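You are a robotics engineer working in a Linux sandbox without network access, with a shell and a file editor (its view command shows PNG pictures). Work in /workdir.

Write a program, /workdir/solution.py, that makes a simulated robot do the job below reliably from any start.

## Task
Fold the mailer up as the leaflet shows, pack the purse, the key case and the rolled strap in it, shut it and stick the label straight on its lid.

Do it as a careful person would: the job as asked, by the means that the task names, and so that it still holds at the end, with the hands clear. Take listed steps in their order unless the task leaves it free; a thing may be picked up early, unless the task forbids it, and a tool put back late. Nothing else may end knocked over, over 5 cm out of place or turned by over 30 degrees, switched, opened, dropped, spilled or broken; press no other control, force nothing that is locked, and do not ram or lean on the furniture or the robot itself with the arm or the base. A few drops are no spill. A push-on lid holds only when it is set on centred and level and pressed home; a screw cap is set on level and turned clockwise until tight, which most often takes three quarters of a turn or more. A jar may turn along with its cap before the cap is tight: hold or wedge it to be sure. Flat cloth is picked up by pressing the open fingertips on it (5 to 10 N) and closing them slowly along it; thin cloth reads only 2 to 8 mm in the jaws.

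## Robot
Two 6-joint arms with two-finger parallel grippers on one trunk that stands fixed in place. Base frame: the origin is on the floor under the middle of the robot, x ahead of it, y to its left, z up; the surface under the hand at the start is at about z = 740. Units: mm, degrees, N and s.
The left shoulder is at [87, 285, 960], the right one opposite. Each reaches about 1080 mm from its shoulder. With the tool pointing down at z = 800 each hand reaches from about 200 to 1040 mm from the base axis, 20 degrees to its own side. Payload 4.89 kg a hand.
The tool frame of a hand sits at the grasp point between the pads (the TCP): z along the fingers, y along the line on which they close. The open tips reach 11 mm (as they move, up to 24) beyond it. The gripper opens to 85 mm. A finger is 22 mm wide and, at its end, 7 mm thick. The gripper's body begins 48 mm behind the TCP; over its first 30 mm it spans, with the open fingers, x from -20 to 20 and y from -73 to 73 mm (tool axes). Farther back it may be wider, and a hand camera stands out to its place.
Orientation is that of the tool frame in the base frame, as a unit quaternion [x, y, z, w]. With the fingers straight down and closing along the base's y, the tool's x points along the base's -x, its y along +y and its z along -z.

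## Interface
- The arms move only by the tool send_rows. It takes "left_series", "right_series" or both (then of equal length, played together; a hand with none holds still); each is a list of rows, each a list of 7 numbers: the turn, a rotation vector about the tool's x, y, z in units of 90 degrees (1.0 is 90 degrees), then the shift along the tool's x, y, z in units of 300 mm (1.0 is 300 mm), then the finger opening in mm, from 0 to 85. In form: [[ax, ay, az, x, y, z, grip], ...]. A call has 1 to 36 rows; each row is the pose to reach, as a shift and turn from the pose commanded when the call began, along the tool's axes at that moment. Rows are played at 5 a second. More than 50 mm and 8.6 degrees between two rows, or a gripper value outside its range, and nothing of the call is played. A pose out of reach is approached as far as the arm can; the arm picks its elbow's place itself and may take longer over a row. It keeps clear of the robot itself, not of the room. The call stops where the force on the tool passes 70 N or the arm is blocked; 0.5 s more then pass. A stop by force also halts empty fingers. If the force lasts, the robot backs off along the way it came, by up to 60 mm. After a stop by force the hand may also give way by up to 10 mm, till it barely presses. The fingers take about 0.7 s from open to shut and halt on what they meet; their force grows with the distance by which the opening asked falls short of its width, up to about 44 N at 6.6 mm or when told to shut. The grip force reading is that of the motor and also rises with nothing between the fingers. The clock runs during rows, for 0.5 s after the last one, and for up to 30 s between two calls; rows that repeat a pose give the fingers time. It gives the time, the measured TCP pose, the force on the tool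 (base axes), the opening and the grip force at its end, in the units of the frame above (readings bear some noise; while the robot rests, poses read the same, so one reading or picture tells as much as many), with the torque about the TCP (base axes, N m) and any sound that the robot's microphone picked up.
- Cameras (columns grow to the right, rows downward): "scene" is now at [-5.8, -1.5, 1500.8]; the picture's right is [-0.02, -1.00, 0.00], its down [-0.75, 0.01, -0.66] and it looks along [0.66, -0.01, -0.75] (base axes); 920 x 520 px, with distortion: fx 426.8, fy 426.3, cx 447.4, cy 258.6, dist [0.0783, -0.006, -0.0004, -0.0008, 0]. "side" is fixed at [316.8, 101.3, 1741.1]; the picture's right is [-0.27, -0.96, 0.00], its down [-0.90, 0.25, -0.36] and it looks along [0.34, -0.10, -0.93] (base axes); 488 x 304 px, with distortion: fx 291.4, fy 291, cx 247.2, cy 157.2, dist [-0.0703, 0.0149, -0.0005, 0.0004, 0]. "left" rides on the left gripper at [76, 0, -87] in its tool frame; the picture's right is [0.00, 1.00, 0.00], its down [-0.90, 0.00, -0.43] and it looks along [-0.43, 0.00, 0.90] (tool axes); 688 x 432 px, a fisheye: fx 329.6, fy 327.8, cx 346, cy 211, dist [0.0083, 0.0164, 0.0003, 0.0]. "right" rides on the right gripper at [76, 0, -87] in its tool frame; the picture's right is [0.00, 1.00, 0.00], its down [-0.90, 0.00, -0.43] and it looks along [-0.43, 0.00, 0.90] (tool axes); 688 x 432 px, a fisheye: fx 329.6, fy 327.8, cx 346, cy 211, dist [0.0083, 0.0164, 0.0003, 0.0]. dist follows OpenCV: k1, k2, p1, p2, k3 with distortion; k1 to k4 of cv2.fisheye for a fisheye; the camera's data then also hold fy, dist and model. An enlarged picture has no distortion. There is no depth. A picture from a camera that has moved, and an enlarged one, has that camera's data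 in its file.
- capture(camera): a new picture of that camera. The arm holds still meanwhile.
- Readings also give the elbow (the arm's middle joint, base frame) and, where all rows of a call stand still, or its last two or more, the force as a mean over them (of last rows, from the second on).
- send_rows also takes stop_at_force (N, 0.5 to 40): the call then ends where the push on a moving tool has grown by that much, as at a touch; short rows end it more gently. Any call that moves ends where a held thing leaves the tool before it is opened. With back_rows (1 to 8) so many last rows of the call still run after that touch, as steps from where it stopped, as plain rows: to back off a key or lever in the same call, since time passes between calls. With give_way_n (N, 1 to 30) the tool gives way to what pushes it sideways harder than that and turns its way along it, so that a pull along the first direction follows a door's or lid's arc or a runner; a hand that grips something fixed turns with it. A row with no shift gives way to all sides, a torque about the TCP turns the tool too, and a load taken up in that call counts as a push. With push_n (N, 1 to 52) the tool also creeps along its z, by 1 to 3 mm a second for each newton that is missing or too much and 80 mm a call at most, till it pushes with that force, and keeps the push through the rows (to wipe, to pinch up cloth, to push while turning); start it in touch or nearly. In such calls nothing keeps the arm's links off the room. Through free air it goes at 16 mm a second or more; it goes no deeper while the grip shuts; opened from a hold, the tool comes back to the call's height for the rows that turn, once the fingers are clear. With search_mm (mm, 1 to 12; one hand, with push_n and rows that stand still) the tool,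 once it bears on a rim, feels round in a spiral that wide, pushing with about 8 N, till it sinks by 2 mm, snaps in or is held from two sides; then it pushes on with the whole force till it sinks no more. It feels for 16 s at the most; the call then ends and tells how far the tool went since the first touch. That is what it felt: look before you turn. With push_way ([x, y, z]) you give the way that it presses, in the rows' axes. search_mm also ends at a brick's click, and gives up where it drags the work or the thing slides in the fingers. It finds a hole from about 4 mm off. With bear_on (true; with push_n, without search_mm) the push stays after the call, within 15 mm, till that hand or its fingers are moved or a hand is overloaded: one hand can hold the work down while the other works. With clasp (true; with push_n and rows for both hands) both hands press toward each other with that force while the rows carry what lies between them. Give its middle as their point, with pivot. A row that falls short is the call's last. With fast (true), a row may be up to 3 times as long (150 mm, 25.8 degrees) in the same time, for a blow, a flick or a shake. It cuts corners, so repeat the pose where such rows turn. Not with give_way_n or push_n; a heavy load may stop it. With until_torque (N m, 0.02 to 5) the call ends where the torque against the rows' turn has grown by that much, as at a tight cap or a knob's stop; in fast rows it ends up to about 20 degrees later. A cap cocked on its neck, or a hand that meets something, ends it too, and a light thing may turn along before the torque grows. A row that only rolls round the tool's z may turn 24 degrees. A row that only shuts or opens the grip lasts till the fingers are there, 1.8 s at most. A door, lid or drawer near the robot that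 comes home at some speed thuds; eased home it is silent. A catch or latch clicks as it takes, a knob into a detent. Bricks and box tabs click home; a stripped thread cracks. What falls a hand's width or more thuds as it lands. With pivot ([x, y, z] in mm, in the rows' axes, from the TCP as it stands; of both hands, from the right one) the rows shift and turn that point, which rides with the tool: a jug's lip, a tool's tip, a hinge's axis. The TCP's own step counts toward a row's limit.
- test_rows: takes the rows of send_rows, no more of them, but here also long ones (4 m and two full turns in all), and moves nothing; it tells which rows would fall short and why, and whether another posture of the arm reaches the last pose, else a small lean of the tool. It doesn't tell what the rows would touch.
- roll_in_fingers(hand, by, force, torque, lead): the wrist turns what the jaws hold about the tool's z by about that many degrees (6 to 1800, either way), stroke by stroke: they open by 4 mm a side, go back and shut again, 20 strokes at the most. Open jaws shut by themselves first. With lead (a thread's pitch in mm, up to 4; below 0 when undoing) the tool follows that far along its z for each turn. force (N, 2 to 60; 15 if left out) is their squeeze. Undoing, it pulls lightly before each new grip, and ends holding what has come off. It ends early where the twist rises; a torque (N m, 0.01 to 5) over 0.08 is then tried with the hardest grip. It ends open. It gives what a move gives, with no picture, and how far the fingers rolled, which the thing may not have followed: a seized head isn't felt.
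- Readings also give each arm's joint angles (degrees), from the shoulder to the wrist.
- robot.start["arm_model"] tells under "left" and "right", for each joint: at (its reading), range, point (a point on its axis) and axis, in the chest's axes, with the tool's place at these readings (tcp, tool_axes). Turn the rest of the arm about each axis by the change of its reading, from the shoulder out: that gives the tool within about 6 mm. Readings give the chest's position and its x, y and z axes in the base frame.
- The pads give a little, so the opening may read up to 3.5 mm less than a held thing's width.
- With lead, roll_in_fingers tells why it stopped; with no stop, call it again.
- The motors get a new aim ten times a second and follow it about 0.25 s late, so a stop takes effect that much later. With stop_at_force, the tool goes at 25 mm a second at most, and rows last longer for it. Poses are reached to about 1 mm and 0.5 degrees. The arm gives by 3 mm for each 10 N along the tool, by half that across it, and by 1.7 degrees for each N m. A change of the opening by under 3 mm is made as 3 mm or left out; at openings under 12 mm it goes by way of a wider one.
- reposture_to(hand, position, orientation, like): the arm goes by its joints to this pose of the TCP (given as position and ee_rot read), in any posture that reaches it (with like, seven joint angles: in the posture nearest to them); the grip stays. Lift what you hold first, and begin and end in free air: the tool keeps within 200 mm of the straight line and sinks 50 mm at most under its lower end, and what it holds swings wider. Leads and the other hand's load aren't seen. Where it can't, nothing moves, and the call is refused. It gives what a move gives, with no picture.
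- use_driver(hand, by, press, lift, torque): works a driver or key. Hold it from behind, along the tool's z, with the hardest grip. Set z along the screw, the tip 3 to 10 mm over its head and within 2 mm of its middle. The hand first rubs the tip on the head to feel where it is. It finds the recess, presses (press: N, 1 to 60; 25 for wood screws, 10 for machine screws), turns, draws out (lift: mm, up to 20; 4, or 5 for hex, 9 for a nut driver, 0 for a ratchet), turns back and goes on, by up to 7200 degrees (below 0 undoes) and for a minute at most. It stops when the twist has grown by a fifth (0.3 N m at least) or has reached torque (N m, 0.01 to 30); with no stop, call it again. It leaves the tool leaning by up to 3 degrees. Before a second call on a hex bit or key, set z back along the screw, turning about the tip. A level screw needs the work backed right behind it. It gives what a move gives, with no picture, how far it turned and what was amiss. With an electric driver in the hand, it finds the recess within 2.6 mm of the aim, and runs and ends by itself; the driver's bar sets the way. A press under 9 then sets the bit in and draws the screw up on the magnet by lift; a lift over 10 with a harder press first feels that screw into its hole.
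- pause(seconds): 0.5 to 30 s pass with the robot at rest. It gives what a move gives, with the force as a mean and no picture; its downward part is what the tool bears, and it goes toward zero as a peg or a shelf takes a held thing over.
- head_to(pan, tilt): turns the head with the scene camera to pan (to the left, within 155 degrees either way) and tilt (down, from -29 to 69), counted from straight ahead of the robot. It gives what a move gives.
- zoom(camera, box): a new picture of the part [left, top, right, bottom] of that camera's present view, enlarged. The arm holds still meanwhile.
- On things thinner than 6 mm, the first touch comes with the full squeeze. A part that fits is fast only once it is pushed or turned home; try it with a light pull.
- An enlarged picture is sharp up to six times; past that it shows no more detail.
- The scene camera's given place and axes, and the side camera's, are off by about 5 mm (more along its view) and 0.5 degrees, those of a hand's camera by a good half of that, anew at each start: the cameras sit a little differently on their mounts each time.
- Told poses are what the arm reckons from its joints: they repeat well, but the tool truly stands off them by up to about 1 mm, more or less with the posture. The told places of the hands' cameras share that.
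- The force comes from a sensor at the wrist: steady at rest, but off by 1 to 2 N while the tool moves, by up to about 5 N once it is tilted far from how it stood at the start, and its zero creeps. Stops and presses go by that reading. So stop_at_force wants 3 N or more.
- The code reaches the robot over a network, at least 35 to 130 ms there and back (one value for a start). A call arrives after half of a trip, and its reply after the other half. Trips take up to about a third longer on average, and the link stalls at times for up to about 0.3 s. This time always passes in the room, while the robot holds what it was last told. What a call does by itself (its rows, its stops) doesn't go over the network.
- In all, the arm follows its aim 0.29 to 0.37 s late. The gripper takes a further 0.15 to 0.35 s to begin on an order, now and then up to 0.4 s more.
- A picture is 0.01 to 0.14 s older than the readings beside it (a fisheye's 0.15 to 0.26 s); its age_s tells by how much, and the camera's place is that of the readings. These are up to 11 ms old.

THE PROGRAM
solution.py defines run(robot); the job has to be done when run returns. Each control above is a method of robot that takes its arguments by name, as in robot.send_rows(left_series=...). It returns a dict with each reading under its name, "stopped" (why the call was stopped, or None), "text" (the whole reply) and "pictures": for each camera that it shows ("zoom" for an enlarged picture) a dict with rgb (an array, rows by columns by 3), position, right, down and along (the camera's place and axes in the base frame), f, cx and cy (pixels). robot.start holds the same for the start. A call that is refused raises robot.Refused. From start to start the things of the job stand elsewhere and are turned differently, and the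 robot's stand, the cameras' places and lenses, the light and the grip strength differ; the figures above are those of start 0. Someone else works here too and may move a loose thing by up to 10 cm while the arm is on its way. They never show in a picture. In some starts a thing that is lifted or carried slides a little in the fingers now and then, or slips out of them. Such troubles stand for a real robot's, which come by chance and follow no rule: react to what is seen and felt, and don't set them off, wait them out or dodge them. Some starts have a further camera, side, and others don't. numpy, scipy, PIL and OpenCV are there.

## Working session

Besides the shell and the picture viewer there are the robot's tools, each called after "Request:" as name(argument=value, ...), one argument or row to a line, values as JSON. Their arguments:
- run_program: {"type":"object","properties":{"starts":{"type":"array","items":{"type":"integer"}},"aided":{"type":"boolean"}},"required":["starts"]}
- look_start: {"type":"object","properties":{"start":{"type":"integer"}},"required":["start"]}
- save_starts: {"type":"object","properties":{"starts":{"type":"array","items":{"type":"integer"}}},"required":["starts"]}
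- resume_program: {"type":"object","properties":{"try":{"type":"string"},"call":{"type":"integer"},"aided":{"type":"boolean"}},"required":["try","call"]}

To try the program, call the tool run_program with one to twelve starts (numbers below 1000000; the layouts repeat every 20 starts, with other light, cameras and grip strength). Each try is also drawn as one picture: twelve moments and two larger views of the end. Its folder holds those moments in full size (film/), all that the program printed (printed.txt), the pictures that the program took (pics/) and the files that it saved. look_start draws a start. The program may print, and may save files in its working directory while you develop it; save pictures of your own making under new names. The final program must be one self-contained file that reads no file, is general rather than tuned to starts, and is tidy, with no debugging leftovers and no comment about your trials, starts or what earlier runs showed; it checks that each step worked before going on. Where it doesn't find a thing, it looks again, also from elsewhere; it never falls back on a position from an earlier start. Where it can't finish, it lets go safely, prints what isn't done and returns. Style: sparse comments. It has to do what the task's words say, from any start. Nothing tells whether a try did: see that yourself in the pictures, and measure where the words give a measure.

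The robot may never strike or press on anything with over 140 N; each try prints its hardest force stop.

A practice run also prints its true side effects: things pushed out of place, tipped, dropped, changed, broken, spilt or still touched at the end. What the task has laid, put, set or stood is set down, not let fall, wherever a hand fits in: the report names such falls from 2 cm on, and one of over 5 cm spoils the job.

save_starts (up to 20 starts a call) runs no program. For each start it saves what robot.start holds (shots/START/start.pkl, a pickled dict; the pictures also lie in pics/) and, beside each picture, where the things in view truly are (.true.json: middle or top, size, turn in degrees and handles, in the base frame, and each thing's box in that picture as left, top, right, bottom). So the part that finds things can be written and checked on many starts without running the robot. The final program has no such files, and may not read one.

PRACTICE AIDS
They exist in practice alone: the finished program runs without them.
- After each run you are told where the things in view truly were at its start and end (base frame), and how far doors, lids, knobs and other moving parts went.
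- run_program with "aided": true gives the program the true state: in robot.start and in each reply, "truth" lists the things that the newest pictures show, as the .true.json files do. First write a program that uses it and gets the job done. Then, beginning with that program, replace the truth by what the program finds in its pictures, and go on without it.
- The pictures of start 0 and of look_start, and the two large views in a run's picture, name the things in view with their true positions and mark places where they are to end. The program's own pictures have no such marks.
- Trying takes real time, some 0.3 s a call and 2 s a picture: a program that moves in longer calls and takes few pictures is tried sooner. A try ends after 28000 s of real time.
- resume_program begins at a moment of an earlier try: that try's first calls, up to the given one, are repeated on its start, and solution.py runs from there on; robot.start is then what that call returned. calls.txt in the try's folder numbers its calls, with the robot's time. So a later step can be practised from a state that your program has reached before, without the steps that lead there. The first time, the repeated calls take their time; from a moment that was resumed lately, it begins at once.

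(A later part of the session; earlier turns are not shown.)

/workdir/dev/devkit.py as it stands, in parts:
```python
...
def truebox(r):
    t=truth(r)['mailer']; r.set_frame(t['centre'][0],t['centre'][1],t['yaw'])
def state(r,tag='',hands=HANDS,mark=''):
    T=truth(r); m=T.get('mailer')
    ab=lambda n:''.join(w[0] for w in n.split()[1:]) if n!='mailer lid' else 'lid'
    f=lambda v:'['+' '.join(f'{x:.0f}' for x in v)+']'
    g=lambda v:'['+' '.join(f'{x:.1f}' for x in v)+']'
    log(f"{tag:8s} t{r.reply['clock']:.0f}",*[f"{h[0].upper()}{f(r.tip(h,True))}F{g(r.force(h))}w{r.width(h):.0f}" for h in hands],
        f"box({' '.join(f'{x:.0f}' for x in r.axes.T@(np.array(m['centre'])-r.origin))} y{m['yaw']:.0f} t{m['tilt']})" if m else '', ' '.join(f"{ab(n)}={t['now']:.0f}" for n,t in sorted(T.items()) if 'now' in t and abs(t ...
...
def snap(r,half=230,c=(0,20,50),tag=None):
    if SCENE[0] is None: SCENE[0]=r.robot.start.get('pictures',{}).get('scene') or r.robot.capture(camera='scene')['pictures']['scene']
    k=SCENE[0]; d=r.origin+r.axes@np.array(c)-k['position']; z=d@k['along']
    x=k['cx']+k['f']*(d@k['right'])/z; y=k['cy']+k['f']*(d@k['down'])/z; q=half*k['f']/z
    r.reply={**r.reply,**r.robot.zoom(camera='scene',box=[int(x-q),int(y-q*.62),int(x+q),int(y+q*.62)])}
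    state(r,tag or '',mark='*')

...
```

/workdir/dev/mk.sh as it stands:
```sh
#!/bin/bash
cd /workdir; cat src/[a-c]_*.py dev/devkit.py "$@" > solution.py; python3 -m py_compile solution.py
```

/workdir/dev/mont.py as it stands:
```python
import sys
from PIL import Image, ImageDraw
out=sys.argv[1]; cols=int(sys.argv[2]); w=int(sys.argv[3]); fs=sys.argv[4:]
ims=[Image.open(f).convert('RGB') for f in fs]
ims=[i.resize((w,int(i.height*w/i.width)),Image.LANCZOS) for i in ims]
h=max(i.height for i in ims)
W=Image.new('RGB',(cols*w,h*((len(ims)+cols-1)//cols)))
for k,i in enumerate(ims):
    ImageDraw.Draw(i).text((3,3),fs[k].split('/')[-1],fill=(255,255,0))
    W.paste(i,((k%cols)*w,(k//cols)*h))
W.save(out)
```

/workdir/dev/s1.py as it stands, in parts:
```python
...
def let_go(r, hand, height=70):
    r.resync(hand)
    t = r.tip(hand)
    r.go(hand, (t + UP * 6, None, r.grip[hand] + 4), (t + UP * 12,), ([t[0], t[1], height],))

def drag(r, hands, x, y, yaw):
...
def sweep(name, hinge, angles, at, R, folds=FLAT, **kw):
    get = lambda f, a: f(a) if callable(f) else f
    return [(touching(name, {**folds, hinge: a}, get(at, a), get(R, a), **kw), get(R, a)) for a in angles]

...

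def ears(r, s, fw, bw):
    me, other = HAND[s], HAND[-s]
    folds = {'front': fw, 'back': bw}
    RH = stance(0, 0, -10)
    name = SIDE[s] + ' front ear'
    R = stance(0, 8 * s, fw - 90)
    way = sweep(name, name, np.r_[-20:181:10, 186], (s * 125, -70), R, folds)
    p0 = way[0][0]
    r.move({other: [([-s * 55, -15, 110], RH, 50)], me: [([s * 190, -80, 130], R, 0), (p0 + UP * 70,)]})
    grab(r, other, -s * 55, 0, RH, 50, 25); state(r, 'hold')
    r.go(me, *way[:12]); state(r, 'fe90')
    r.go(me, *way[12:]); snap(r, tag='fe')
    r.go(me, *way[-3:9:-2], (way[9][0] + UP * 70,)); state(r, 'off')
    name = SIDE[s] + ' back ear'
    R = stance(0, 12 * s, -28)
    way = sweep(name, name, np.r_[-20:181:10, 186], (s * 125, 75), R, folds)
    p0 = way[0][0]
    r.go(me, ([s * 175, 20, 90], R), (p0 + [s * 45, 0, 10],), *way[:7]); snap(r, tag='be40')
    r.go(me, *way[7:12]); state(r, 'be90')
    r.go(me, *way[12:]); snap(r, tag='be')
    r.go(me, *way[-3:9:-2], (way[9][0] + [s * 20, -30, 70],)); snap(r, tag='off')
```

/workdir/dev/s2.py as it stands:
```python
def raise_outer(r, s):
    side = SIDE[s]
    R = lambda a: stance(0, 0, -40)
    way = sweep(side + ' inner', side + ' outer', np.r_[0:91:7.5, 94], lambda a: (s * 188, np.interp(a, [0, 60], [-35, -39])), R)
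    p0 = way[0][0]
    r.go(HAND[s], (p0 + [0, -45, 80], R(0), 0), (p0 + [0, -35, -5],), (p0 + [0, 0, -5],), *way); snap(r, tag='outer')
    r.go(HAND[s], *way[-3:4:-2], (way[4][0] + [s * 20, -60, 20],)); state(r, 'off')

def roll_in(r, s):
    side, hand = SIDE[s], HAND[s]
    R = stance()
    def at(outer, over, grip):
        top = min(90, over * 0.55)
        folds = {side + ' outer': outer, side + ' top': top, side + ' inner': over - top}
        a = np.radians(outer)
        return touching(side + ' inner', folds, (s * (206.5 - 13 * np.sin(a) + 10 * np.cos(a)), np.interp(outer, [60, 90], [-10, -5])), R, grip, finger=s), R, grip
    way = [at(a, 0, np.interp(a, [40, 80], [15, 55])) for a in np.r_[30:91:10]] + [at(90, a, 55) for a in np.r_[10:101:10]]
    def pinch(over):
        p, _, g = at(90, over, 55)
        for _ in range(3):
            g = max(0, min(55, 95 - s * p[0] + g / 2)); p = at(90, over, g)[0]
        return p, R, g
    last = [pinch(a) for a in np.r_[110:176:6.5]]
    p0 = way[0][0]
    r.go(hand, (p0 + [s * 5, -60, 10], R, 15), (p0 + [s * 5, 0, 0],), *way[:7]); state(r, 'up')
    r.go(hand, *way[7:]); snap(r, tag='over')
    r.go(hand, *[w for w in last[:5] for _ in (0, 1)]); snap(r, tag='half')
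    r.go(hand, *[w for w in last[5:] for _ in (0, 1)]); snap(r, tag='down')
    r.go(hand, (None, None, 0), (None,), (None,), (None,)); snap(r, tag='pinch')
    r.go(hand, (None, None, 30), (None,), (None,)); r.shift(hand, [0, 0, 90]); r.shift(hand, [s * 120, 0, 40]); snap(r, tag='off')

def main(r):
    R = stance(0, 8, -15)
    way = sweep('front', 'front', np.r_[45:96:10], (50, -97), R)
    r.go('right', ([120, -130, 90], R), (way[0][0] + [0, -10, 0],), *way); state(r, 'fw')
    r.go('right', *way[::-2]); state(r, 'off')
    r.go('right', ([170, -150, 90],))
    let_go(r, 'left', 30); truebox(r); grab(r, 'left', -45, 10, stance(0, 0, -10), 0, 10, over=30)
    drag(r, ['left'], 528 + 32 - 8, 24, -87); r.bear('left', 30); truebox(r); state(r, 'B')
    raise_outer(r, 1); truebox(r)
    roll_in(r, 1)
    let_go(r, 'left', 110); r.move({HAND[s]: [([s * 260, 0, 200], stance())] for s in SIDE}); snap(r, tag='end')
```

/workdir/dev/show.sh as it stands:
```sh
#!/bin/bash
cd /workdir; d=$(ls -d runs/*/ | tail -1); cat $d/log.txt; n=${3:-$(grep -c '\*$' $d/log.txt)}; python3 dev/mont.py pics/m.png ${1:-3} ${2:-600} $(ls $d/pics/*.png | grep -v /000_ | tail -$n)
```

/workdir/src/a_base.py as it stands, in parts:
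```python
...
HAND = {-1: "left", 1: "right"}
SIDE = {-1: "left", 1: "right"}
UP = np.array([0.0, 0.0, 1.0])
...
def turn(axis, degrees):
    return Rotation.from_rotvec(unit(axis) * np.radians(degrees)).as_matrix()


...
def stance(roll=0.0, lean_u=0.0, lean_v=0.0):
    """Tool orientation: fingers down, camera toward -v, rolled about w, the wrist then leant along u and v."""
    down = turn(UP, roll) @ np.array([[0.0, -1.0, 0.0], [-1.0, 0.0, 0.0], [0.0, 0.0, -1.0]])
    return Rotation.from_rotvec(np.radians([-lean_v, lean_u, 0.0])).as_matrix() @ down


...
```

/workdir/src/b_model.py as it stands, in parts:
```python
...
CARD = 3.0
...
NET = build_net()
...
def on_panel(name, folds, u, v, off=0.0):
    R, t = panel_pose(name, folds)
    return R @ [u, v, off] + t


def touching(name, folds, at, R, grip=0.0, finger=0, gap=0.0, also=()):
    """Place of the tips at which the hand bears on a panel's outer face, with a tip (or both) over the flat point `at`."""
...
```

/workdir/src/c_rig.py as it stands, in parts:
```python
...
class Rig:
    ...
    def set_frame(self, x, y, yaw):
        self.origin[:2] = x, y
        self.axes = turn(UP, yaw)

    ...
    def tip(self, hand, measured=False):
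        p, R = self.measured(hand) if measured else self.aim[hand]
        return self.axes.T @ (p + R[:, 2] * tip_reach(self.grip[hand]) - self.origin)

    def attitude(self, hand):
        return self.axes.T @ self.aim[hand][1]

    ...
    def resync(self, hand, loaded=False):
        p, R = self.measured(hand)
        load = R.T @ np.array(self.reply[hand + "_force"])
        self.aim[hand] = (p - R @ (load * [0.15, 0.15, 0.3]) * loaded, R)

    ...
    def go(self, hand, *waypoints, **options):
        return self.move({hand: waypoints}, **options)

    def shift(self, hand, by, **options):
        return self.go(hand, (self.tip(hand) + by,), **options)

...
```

View /workdir/pics/m.png

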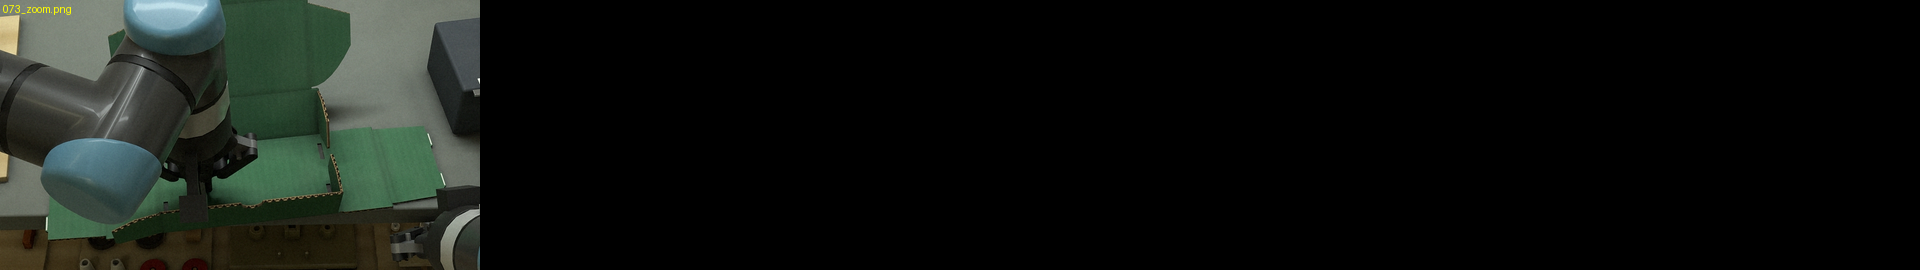

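```bash
cd /workdir; python3 - <<'E'
s=open('dev/s1.py').read()
s=s[:s.index('def ears(')]
open('dev/s1.py','w').write(s)
s=open('dev/s2.py').read()
s=s[:s.index('def main(')]
s+='''
def pinch_front(r, s, u=45):
    hand, R = HAND[s], stance(90 * s, 15 * s)
    at = np.array([s * u, -54, 22.])
    r.go(hand, (at + [0, -5, 70], R, 44), (at + [0, -4, 0],), (at, None, 10), (at, None, 0), (None,), (None,), (None,))
    state(r, 'pinch')

def unpinch(r, s):
    hand = HAND[s]
    t = r.tip(hand)
    r.go(hand, (t, None, 10), (t + [0, -3, 0], None, 40), (None,), (None,), (t + [0, -5, 75],))

def carry(r, hand, x, y, yaw):
    to = r.axes.T @ (np.array([x, y, r.origin[2]]) - r.origin)
    Q = r.axes.T @ turn(UP, yaw)
    r.go(hand, (to + Q @ r.tip(hand), Q @ r.attitude(hand)), step=20, swing=4, carrying=True)
    r.set_frame(x, y, yaw)

def low(name, folds, angle, s, R, z):
    v = np.sign(NET[name][3][0, 1]); h = z
    for _ in range(3):
        p = touching(name, {**folds, name: angle}, (s * 125, v * (54 + h)), R)
        h += z - p[2]
    return p, R

def front_ear(r, s):
    name, R = SIDE[s] + ' front ear', stance(0, 6 * s, 0)
    way = [low(name, {'front': 90}, a, s, R, 14) for a in np.r_[-30:171:12.5, 175]]
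    p0 = way[0][0]
    r.go(HAND[s], (p0 + [s * 50, -10, 80], R, 0), (p0 + [s * 20, -10, 0],), *way); state(r, 'fe')
    r.go(HAND[s], *way[-3:7:-2], (way[8][0] + [s * 10, 0, 65],)); state(r, 'off')

def back_ear(r, s, bw):
    name = SIDE[s] + ' back ear'
    R = lambda a: stance(0, 6 * s, np.interp(a, [60, 140], [-28, -10]))
    way = [low(name, {'back': bw}, a, s, R(a), np.interp(a, [60, 140], [22, 7.5])) for a in np.r_[-20:171:12.5, 178]]
    p0 = way[0][0]
    r.go(HAND[s], ([s * 165, 20, 70], R(0)), (p0 + [s * 45, 0, 0],), *way); state(r, 'be')
    r.go(HAND[s], *way[-3:6:-2], (way[7][0] + [s * 20, -20, 60],)); state(r, 'off')

def stand_back(r, s, bw):
    R = stance(0, 35 * s, 0)
    way = sweep(SIDE[s] + ' wing', 'back', np.r_[bw - 15:97:6, 97], (s * 108, 165), R)
    p0 = way[0][0]
    r.go(HAND[s], ([s * 175, 40, 110], R), (p0 + [s * 55, 0, 10],), *way); state(r, 'stand')
    r.go(HAND[s], *way[-3::-2], (p0 + [s * 55, 0, 10],)); state(r, 'off')

def main(r):
    let_go(r, 'left', 110); r.go('right', ([220, 0, 180], stance())); truebox(r)
    pinch_front(r, -1)
    carry(r, 'left', 528 + 32, 25, -90); snap(r, tag='B')
    front_ear(r, 1); back_ear(r, 1, 76)
    r.go('right', ([170, -60, 110],))
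    unpinch(r, -1); r.go('left', ([-170, -90, 110],)); state(r, 'free')
    pinch_front(r, 1)
    front_ear(r, -1); back_ear(r, -1, 70); snap(r, tag='ears')
    stand_back(r, -1, 66)
    r.go('left', ([-190, -90, 110],))
    raise_outer(r, -1)
    roll_in(r, -1)
'''
open('dev/s2.py','w').write(s)
E
dev/mk.sh dev/s1.py dev/s2.py; sed -n 27,31p runs/019_start0/calls.txt | tr '\n' ';'
```

```text
27 66.5 s send_rows;28 66.6 s zoom;29 69.0 s send_rows;30 71.0 s send_rows;31 74.0 s send_rows;
```

Request:
resume_program(
  try="019_start0",
  call=28,
  aided=true,
)

```text
start 0: the program ran to its end; ended at 158 s after 39 calls; force stops 0; side effects: parcel front is still touched; picture: runs/023_start0/film.png
truly, at the start (base frame, mm): mailer middle [637.0, 42.0, 741.0], turned -81.0 degrees; purse middle [617.0, 347.0, 758.0], turned -77.0 degrees; mailer inside top [641.0, 43.0, 743.0], turned -81.0 degrees; key case middle [702.0, 357.0, 758.0], turned -88.0 degrees; rolled strap middle [786.0, 366.0, 759.0], turned 97.0 degrees; label middle [633.0, -272.0, 815.0], turned -82.0 degrees; label feeder middle [692.0, -263.0, 777.0], turned -82.0 degrees; mailer right inner wall middle [665.0, -138.0, 741.0], turned to 0.0 degrees (shut 90.0, open 0.0); mailer right wall top middle [660.0, -108.0, 741.0], turned to 0.0 degrees (shut 90.0, open 0.0); mailer right front ear middle [575.0, -82.0, 741.0], turned to -0.0 degrees (shut 90.0, open 0.0); mailer right outer wall middle [655.0, -77.0, 741.0], turned to -0.0 degrees (shut 90.0, open 0.0); mailer right back ear middle [734.0, -58.0, 741.0], turned to 0.0 degrees (shut 90.0, open 0.0); mailer front wall middle [557.0, 30.0, 741.0], turned to -0.0 degrees (shut 90.0, open 0.0); mailer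 left inner wall middle [610.0, 222.0, 741.0], turned to 0.0 degrees (shut 90.0, open 0.0); order board middle [702.0, 357.0, 744.0], turned -83.0 degrees; mailer right lid wing middle [813.0, -34.0, 741.0], turned to 0.0 degrees (shut 90.0, open 0.0)
truly, at the end (base frame, mm): mailer middle [559.0, 25.0, 742.0], turned -90.0 degrees; purse middle [617.0, 347.0, 758.0], turned -77.0 degrees; mailer inside top [563.0, 25.0, 743.0], turned -90.0 degrees; key case middle [702.0, 357.0, 758.0], turned -88.0 degrees; rolled strap middle [786.0, 366.0, 759.0], turned 97.0 degrees; label middle [633.0, -272.0, 815.0], turned -82.0 degrees; mailer right front ear middle [528.0, -66.0, 768.0], turned to 88.7 degrees (shut 90.0, open 0.0); mailer front wall middle [505.0, 25.0, 769.0], turned to 89.8 degrees (shut 90.0, open 0.0); mailer right outer wall middle [559.0, -96.0, 742.0], turned to 0.7 degrees (shut 90.0, open 0.0); mailer right back ear middle [597.0, -66.0, 773.0], turned to 89.0 degrees (shut 90.0, open 0.0); mailer right wall top middle [559.0, -127.0, 742.0], turned to 0.5 degrees (shut 90.0, open 0.0); mailer back wall middle [620.0, 25.0, 768.0], turned to 74.9 degrees (shut 90.0, open 0.0); mailer left front ear middle [529.0, 115.0, 768.0], turned to 89.3 degrees (shut 90.0, open 0.0); mailer right inner wall middle [559.0, -157.0, 743.0], turned to -0.0 degrees (shut 90.0, open 0.0); mailer left wall top middle [559.0, 153.0, 788.0], turned to 30.3 degrees (shut 90.0, open 0.0); mailer left inner wall middle [559.0, 130.0, 805.0], turned to 67.9 degrees (shut 90.0, open 0.0)
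truly, parts that move: mailer right inner wall turns from 90 (shut) to 0 (open) degrees: 0 at the start, -0.1 to 0 on the way, -0 at the end; mailer right wall top turns from 90 (shut) to 0 (open) degrees: 0 at the start, 0 to 0.6 on the way, 0.5 at the end; mailer right front ear turns from 90 (shut) to 0 (open) degrees: -0 at the start, -29 to 172 on the way, 88.7 at the end; mailer right outer wall turns from 90 (shut) to 0 (open) degrees: -0 at the start, -0 to 1 on the way, 0.7 at the end; mailer right back ear turns from 90 (shut) to 0 (open) degrees: 0 at the start, -12.9 to 172 on the way, 89 at the end; mailer front wall turns from 90 (shut) to 0 (open) degrees: -0 at the start, -0 to 147.9 on the way, 89.8 at the end; mailer left inner wall turns from 90 (shut) to 0 (open) degrees: 0 at the start, 0 to 116.5 on the way, 67.9 at the end; mailer right lid wing turns from 90 (shut) to 0 (open) degrees: 0 at the start, -1.5 to 0.1 on the way, -1.4 at the end
```

```bash
cd /workdir; dev/show.sh 4 480
```

```text
start    t67 L[-180 1 4]F[1.0 -2.2 30.1]w78 R[143 143 178]F[-0.1 0.9 -0.5]w0 box(0 0 2 y-87 t0) lbe=-5 lfe=-12 rbe=-5
pinch    t75 L[-45 -55 11]F[1.1 0.3 -0.4]w3 R[220 -0 181]F[-0.4 0.4 -0.6]w0 box(-1 0 2 y-87 t0) bw=75 fw=90 lbe=-5 lfe=-12 rfe=-12
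B        t76 L[-45 -55 11]F[0.9 0.6 -0.1]w3 R[219 67 181]F[-0.4 0.2 -0.3]w0 box(0 0 2 y-90 t0) bw=74 fw=90 lbe=-5 lfe=-12*
fe       t82 L[-45 -55 11]F[-0.8 -1.1 -0.7]w3 R[56 -37 13]F[1.0 2.0 -0.2]w0 box(-0 -1 2 y-90 t0) bw=73 fw=90 lfe=-12 rbe=-5 rfe=172
off      t84 L[-44 -54 11]F[0.6 0.4 -0.6]w3 R[128 -26 79]F[-0.3 -0.1 -0.6]w0 box(0 0 2 y-90 t0) fw=90 lfe=-12 rbe=-5 rfe=89
be       t90 L[-45 -54 11]F[-0.1 2.3 -0.4]w3 R[55 43 7]F[0.9 -3.2 0.2]w0 box(-1 1 2 y-89 t0) bw=66 fw=89 lfe=-12 rbe=172 rfe=89
off      t92 L[-45 -54 11]F[0.2 0.4 -0.8]w3 R[142 13 80]F[-0.4 -0.6 -1.4]w0 box(0 0 2 y-90 t0) fw=90 lfe=-12 rbe=89 rfe=89
free     t98 L[-170 -92 97]F[1.2 0.7 -0.9]w40 R[169 -60 111]F[-0.3 -0.4 -0.8]w0 box(0 3 1 y-91 t0) lfe=-12 rbe=89 rfe=89
pinch    t103 L[-170 -92 97]F[1.0 0.6 -0.6]w40 R[45 -55 23]F[-0.8 0.3 2.5]w3 box(-0 -1 2 y-90 t0) bw=65 fw=90 lfe=-12 rbe=89 rfe=89
fe       t110 L[-55 -37 3]F[-1.7 3.5 1.1]w0 R[45 -55 22]F[1.4 -2.0 1.4]w3 box(-1 -2 2 y-89 t1) bw=66 fw=91 lbe=-5 lfe=172 rbe=89 rfe=89
off      t112 L[-128 -27 66]F[0.4 -0.1 -1.1]w0 R[45 -55 23]F[-0.8 0.4 1.7]w3 box(-0 -1 2 y-90 t0) fw=90 lbe=-5 lfe=89 rbe=89 rfe=89
be       t118 L[-55 42 4]F[-6.3 -8.6 18.7]w0 R[47 -54 23]F[4.1 2.6 -0.5]w3 box(3 2 1 y-92 t0) bw=72 fw=90 lbe=172 lfe=89 rbe=89 rfe=89
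off      t120 L[-142 13 68]F[0.5 0.5 0.0]w0 R[45 -55 24]F[0.5 -0.4 0.9]w3 box(1 -1 2 y-90 t0) fw=90 lbe=90 lfe=89 rbe=89 rfe=89
ears     t120 L[-142 13 68]F[0.5 0.5 0.0]w0 R[45 -55 24]F[0.5 -0.4 0.9]w3 box(1 -1 2 y-90 t0) fw=90 lbe=90 lfe=89 rbe=89 rfe=89*
stand    t125 L[-110 52 101]F[1.3 1.5 -0.7]w0 R[45 -55 22]F[0.1 -1.3 -0.1]w3 box(-0 -1 3 y-90 t3) bw=92 fw=92 lbe=90 llw=4 lid=2 rbe=89 rfe=89
off      t127 L[-164 149 64]F[1.5 -0.2 -1.0]w0 R[46 -55 23]F[0.7 -0.1 1.4]w3 box(1 -1 2 y-90 t0) bw=77 fw=90 lbe=90 lfe=89 rbe=89 rfe=89
outer    t134 L[-101 -40 85]F[-0.8 -0.7 1.1]w0 R[46 -55 23]F[0.7 -0.0 2.3]w3 box(1 -1 2 y-90 t0) fw=90 lbe=90 lfe=90 liw=4 low=90 lwt=5 rbe=89 rfe=89*
off      t136 L[-212 -99 26]F[-0.1 0.2 0.8]w0 R[46 -55 23]F[0.1 0.6 1.1]w3 box(1 -1 2 y-90 t0) bw=74 fw=90 lfe=89 rbe=89 rfe=89
up       t140 L[-136 -6 90]F[-0.8 0.2 -0.3]w55 R[46 -55 23]F[0.0 0.6 1.0]w3 box(1 -1 2 y-90 t0) fw=90 lbe=90 lfe=89 liw=3 low=87 lwt=4 rbe=89 rfe=89
over     t143 L[-78 -6 45]F[0.6 -0.9 4.0]w57 R[46 -55 23]F[0.7 0.7 1.6]w3 box(1 -0 1 y-90 t0) fw=90 lbe=98 lfe=91 liw=49 low=90 lwt=60 rbe=89 rfe=89*
half     t146 L[-77 -5 30]F[-4.3 -5.4 22.0]w41 R[46 -55 23]F[0.7 2.6 0.2]w3 box(1 -0 1 y-90 t0) fw=90 lbe=90 lfe=90 liw=106 low=89 lwt=42 rbe=89 rfe=89*
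down     t150 L[-80 -5 21]F[19.8 -3.9 34.1]w40 R[44 -54 24]F[-5.9 4.1 1.6]w3 box(-1 0 2 y-90 t0) bw=75 fw=90 lbe=89 lfe=90 liw=116 low=90 lwt=47 rbe=89 rfe=89*
pinch    t152 L[-81 -5 19]F[17.6 -3.4 30.1]w39 R[44 -54 24]F[-7.6 4.0 1.5]w3 box(-1 0 2 y-90 t0) bw=76 fw=90 lbe=89 lfe=90 liw=116 low=90 lwt=52 rbe=89 rfe=89*
   > stopped in row 3 (left hand): the held thing left the tool; the commanded pose is now the measured one
off      t158 L[-208 -5 148]F[0.4 0.3 -0.2]w29 R[45 -55 23]F[-0.4 0.2 0.2]w3 box(-0 -1 2 y-90 t0) bw=75 fw=90 lfe=89 liw=68 lwt=30 rbe=89 rfe=89*
```

View /workdir/pics/m.png

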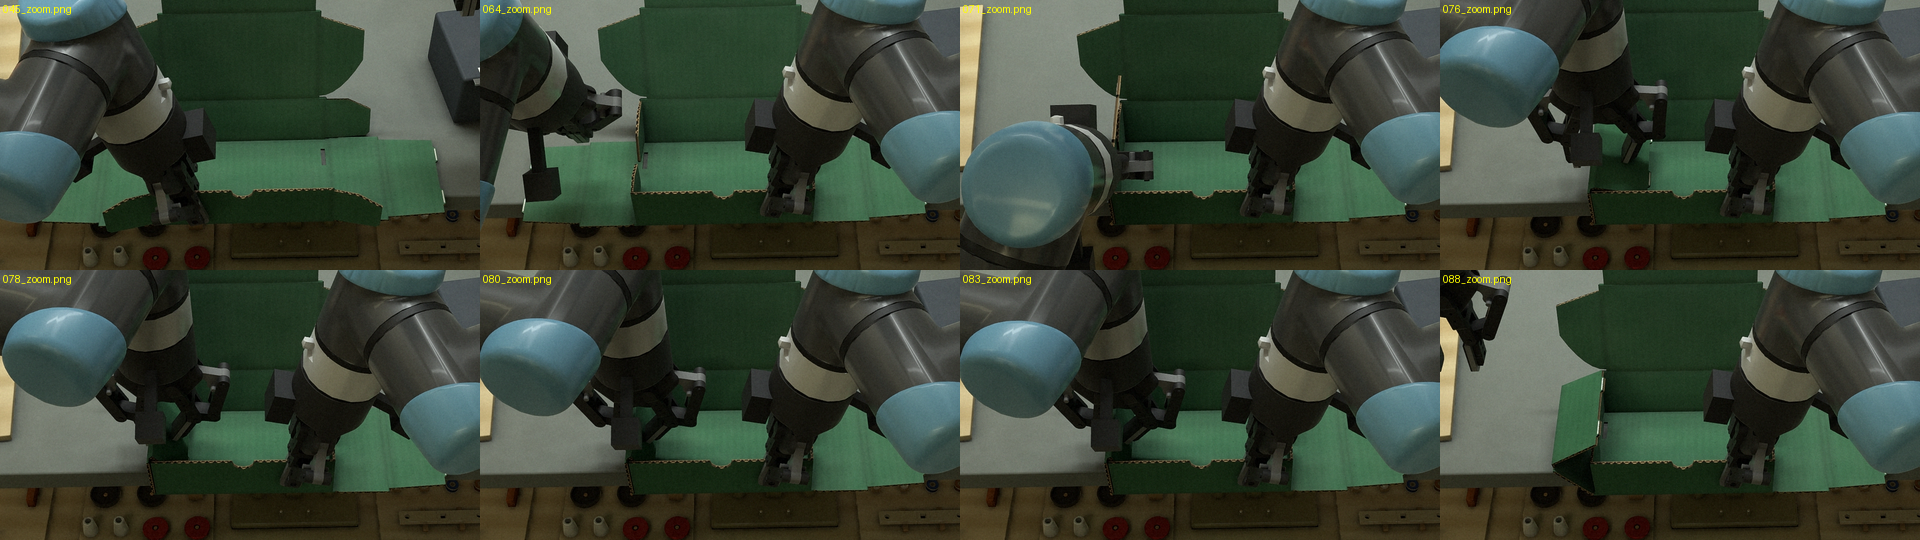

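```bash
cd /workdir; python3 - <<'E'
s=open('dev/s1.py').read()
s=s.replace("""    r.go(hand, (t + UP * 6, None, r.grip[hand] + 4), (t + UP * 12,), ([t[0], t[1], height],))
""","""    r.go(hand, (t + UP * 15,), ([t[0], t[1], height],), (None,), (None,))
    r.resync(hand)
""")
open('dev/s1.py','w').write(s)
s=open('dev/s2.py').read()
a=s.index('def roll_in('); b=s.index('def pinch_front(')
s=s[:a]+'''def chain(s, outer, over):
    top = min(90, over * 0.55); side = SIDE[s]
    return {side + ' outer': outer, side + ' top': top, side + ' inner': over - top}

def crease_side(r, s):
    side, hand, R = SIDE[s], HAND[s], stance()
    def at(outer, over):
        a = np.radians(outer)
        return touching(side + ' inner', chain(s, outer, over), (s * (206.5 - 12 * np.sin(a) + 13 * np.cos(a)), -3), R), R
    way = [at(a, 0) for a in np.r_[30:91:10]] + [at(90, a) for a in np.r_[10:161:10]]
    p0 = way[0][0]
    r.go(hand, (p0 + [s * 5, -60, 10], R, 0), (p0 + [s * 5, 0, 0],), *way[:17]); state(r, 'over')
    r.go(hand, *way[17:20]); state(r, 'over')
    r.go(hand, *way[20:]); snap(r, tag='creased')
    r.go(hand, *way[-3:12:-2], ([s * 100, -3, 110],), ([s * 150, -3, 110],)); snap(r, tag='off')

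def jaws(s, inner, outer):
    """the pose with the pads' tip edges at these two points (u, w)"""
    d = np.subtract(outer, inner); mid = np.add(outer, inner) / 2
    return [s * mid[0], 0, mid[1]], stance(0, s * np.degrees(np.arctan2(-d[1], d[0]))), min(85, np.hypot(*d))

def roll_in(r, s):
    side, hand = SIDE[s], HAND[s]
    def at(over):
        p = on_panel(side + ' inner', chain(s, 90, over), s * 194.5, 0, -CARD / 2)
        return jaws(s, (s * p[0], p[2]), (95, np.interp(over, [70, 110, 140, 175], [34, 26, 20, 17])))
    wide = lambda u, w: jaws(s, (u - 67, w + 52), (u, w))
    r.go(hand, wide(165, 60), wide(150, 33), (None,))
    r.go(hand, wide(96, 35), step=10); snap(r, tag='upright')
    way = [at(a) for a in np.r_[70:176:5]]
    r.go(hand, way[0], (None,), (None,), *way[1:9]); snap(r, tag='110')
    r.go(hand, *way[9:16]); snap(r, tag='145')
    r.go(hand, *way[16:], (None,)); snap(r, tag='175')
    r.go(hand, (None, None, 0), (None,), (None,), (None,)); snap(r, tag='pinch')
    r.go(hand, (None, None, 30), (None,), (None,), (None,)); state(r, 'open')
    r.shift(hand, [0, 0, 90]); r.shift(hand, [s * 120, 0, 40]); snap(r, tag='off')

'''+s[b:]
open('dev/s2.py','w').write(s[:s.index('def main(')])
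E
cat > dev/m.py <<'E'

def main(r):
    r.set_frame(559.5, 25, -90)
    crease_side(r, -1)
    roll_in(r, -1)
E
dev/mk.sh dev/s1.py dev/s2.py dev/m.py; grep -E " 13[3-9]\.[0-9] s" runs/023_start0/calls.txt | tr '\n' ';'
```

```text
51 134.3 s send_rows;52 134.4 s zoom;53 136.4 s send_rows;
```

```bash
cd /workdir && ls && cat src/a_base.py src/b_model.py src/c_rig.py
```

```text
__pycache__
dev
pics
runs
shots
solution.py
src
start0
truthsum.py
"""Fold a roll-end mailer, pack it, shut it and label it with two arms.

Work is planned in the mailer's frame: u to the right, v toward the lid, w up from the table.
"""
import re

import cv2
import numpy as np
from scipy.optimize import least_squares
from scipy.spatial.transform import Rotation

HANDS = ("left", "right")
HAND = {-1: "left", 1: "right"}
SIDE = {-1: "left", 1: "right"}
UP = np.array([0.0, 0.0, 1.0])


class Trouble(Exception):
    pass


def unit(v):
    v = np.asarray(v, float)
    return v / np.linalg.norm(v)


def turn(axis, degrees):
    return Rotation.from_rotvec(unit(axis) * np.radians(degrees)).as_matrix()


def wrap(degrees, period=360.0):
    return (degrees + period / 2) % period - period / 2


def stance(roll=0.0, lean_u=0.0, lean_v=0.0):
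    """Tool orientation: fingers down, camera toward -v, rolled about w, the wrist then leant along u and v."""
    down = turn(UP, roll) @ np.array([[0.0, -1.0, 0.0], [-1.0, 0.0, 0.0], [0.0, 0.0, -1.0]])
    return Rotation.from_rotvec(np.radians([-lean_v, lean_u, 0.0])).as_matrix() @ down


def tip_reach(grip):
    """How far the fingertips stand beyond the TCP."""
    return np.sqrt(57.5 ** 2 - (37 - (85.4 - grip) / 2) ** 2) - 33


def finger_points(grip, side):
    """Points on one finger and its links, in tool axes from the middle between the tips."""
    depths = np.r_[0, 0.7, 1.5, 3, 5, 6, 7:95:1.5]
    outer = np.interp(depths, [0, 6, 7, 39, 49, 94], [grip / 2 + 6.5, grip / 2 + 6.5, grip / 2 + 13, grip / 2 + 13,
                                                      30 + 0.42 * grip, 62 + 0.13 * grip])
    wide = np.interp(depths, [0, 0.7, 1.5, 3, 5, 39, 44, 69, 94], [6, 8.5, 9.6, 10.6, 11, 11, 13, 19, 28])
    return np.array([[x * w, side * (grip / 2 + y * (o - grip / 2)), -d]
                     for d, o, w in zip(depths, outer, wide) for x in (-1, 0, 1) for y in (0, 0.5, 1)])


def inside(outline, points):
    """Which points lie in a convex outline."""
    edges = np.roll(outline, -1, 0) - outline
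    rel = points[:, None, :] - outline
    cross = edges[:, 0] * rel[..., 1] - edges[:, 1] * rel[..., 0]
    return (cross >= 0).all(1) | (cross <= 0).all(1)


# ---------------------------------------------------------------- the mailer

CARD = 3.0


def mirrored(half):
    return half + [(-u, v) for u, v in half[::-1]]


def build_net():
    """name: (parent, a point of the crease, direction away from the crease, outline), all as the blank lies flat."""
    net = {
        "floor": (None, (0, 0), (0, 1), mirrored([(93, -54), (93, 54)])),
        "front": ("floor", (0, -54), (0, -1), mirrored([(89.3, -108), (89.3, -54)])),
        "back": ("floor", (0, 54), (0, 1), mirrored([(89.3, 54), (89.3, 108.5)])),
        "lid": ("back", (0, 108.5), (0, 1), mirrored([(81.7, 108.5), (81.7, 212)])),
        "tuck": ("lid", (0, 212), (0, 1), mirrored([(76.5, 212), (76.5, 240), (74, 250), (66.5, 257.5), (56.5, 260)])),
    }
    ear = [(89.3, 57), (138.7, 57), (138.7, 90), (114, 104), (89.3, 106)]
    parts = {
        "front ear": ("front", 89.3, [(u, -v) for u, v in ear]),
        "back ear": ("back", 89.3, ear),
        "outer": ("floor", 93, [(93, -54.7), (147.5, -54.7), (147.5, 54.7), (93, 54.7)]),
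        "top": ("{} outer", 147.5, [(147.5, -52), (154.5, -52), (154.5, 52), (147.5, 52)]),
        "inner": ("{} top", 154.5, [(154.5, -51), (206.5, -48), (206.5, 48), (154.5, 51)]),
        "wing": ("lid", 81.7, [(81.7, 111), (104, 122), (119, 138), (127.2, 155), (127.2, 190), (81.7, 205)]),
    }
    for s, side in SIDE.items():
        for name, (parent, crease, outline) in parts.items():
            net[f"{side} {name}"] = (parent.format(side), (s * crease, 0), (s, 0), [(s * u, v) for u, v in outline])
    return {k: (p, np.array([*o, 0.0]), np.array([*d, 0.0]), np.array(e, float)) for k, (p, o, d, e) in net.items()}


NET = build_net()


def panel_pose(name, folds):
    """Rotation and shift that take a panel's flat mid-plane into the mailer's frame."""
    parent, origin, away, _ = NET[name]
    if parent is None:
        return np.eye(3), UP * CARD / 2
    R, t = panel_pose(parent, folds)
    fold = turn(np.cross(away, UP), folds.get(name, 0.0))
    return R @ fold, t + R @ (origin - fold @ origin)


def on_panel(name, folds, u, v, off=0.0):
    R, t = panel_pose(name, folds)
    return R @ [u, v, off] + t


def touching(name, folds, at, R, grip=0.0, finger=0, gap=0.0, also=()):
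    """Place of the tips at which the hand bears on a panel's outer face, with a tip (or both) over the flat point `at`."""
    cloud = np.vstack([finger_points(grip, s) for s in ((finger,) if finger else (-1, 1))])
    cloud = cloud[cloud[:, 2] > -40]
    tip = np.array([0, finger * (grip / 2 + 3.2), 0])
    P, t = panel_pose(name, folds)
    local = (cloud - tip) @ R.T @ P
    over = np.any([inside(NET[n][3], local[:, :2] + at) for n in (name, *also)], axis=0)
    return P @ [*at, -CARD / 2 - gap - local[over, 2].max()] + t - R @ tip


# ---------------------------------------------------------------- moving the hands

class Rig:
    """Moves the fingertips along waypoints (place, orientation, opening) given in a frame on the table."""

    def __init__(self, robot):
        self.robot = robot
        self.reply = robot.start
        self.origin, self.axes = np.array([0.0, 0.0, 740.0]), np.eye(3)
        self.aim = {h: self.measured(h) for h in HANDS}
        self.grip = {h: float(np.clip(robot.start[h + "_grip_width"], 0, 85)) for h in HANDS}

    def set_frame(self, x, y, yaw):
        self.origin[:2] = x, y
        self.axes = turn(UP, yaw)

    def measured(self, hand):
        return (np.array(self.reply[hand + "_position"], float),
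                Rotation.from_quat(self.reply[hand + "_ee_rot"]).as_matrix())

    def tip(self, hand, measured=False):
        p, R = self.measured(hand) if measured else self.aim[hand]
        return self.axes.T @ (p + R[:, 2] * tip_reach(self.grip[hand]) - self.origin)

    def attitude(self, hand):
        return self.axes.T @ self.aim[hand][1]

    def force(self, hand):
        return self.axes.T @ np.array(self.reply[hand + "_force"])

    def width(self, hand):
        return self.reply[hand + "_grip_width"]

    def resync(self, hand, loaded=False):
        p, R = self.measured(hand)
        load = R.T @ np.array(self.reply[hand + "_force"])
        self.aim[hand] = (p - R @ (load * [0.15, 0.15, 0.3]) * loaded, R)

    def rows(self, hand, waypoints, step, swing):
        tip, R, grip = self.tip(hand), self.attitude(hand), self.grip[hand]
        out = []
        for point in waypoints:
            to, R1, grip1 = (*point, None, None)[:3]
            to = tip if to is None else np.asarray(to, float)
            R1 = R if R1 is None else R1
            grip1 = grip if grip1 is None else float(grip1)
            spin = Rotation.from_matrix(R.T @ R1).as_rotvec()
            span = np.linalg.norm(to - tip) + abs(tip_reach(grip1) - tip_reach(grip))
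            n = max(1, int(np.ceil(max(span / step, np.degrees(np.linalg.norm(spin)) / swing) - 1e-6)))
            for f in np.arange(1, n + 1) / n:
                Ri = self.axes @ R @ Rotation.from_rotvec(spin * f).as_matrix()
                g = grip + (grip1 - grip) * f
                out.append((self.origin + self.axes @ (tip + (to - tip) * f) - Ri[:, 2] * tip_reach(g), Ri, g))
            tip, R, grip = to, R1, grip1
        return out

    def series(self, hand, rows):
        p0, R0 = self.aim[hand]
        return [[*(Rotation.from_matrix(R0.T @ R).as_rotvec() / (np.pi / 2)).tolist(),
                 *(R0.T @ (p - p0) / 300).tolist(), float(g)] for p, R, g in rows]

    def move(self, paths, step=44.0, swing=8.3, carrying=False, **options):
        """paths: hand -> waypoints, played together. Returns why the move stopped early, if it did."""
        plans = {h: self.rows(h, w, step, swing) for h, w in paths.items()}
        count = max(map(len, plans.values()))
        for rows in plans.values():
            rows += [rows[-1]] * (count - len(rows))
        if "push_way" in options:
            options["push_way"] = (self.attitude(next(iter(plans))).T @ unit(options["push_way"])).tolist()
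        done = 0
        while done < count:
            chunk = {h: rows[done:done + 36] for h, rows in plans.items()}
            self.reply = self.robot.send_rows(**{h + "_series": self.series(h, r) for h, r in chunk.items()}, **options)
            stopped, short = self.reply["stopped"], "out of reach" in self.reply["text"]
            for h, rows in chunk.items():
                self.aim[h], self.grip[h] = rows[-1][:2], rows[-1][2]
                if stopped or short or "push_n" in options:
                    self.resync(h, loaded="push_n" in options)
            self.noted()
            if stopped and "held thing" in stopped and not carrying:
                # Fingertips that only bear on the card count as holding it: go on from where the hands are.
                row = int(re.search(r"row (\d+)", stopped).group(1))
                gaps = [max(np.linalg.norm(rows[i][0] - self.aim[h][0]) for h, rows in chunk.items())
                        for i in range(row)]
                done += max(1, row - 1 - int(np.argmin(gaps[::-1])))
            elif short or (stopped and "passed its limit" in stopped) or (stopped and "block" in stopped):
                raise Trouble(stopped or "a pose was out of reach")
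            elif stopped:
                return stopped
            else:
                done += 36
        return None

    def noted(self):
        pass

    def go(self, hand, *waypoints, **options):
        return self.move({hand: waypoints}, **options)

    def shift(self, hand, by, **options):
        return self.go(hand, (self.tip(hand) + by,), **options)

    def bear(self, hand, newtons, rows=6):
        self.go(hand, *[(None,)] * rows, push_n=newtons, push_way=-UP, bear_on=True)
```

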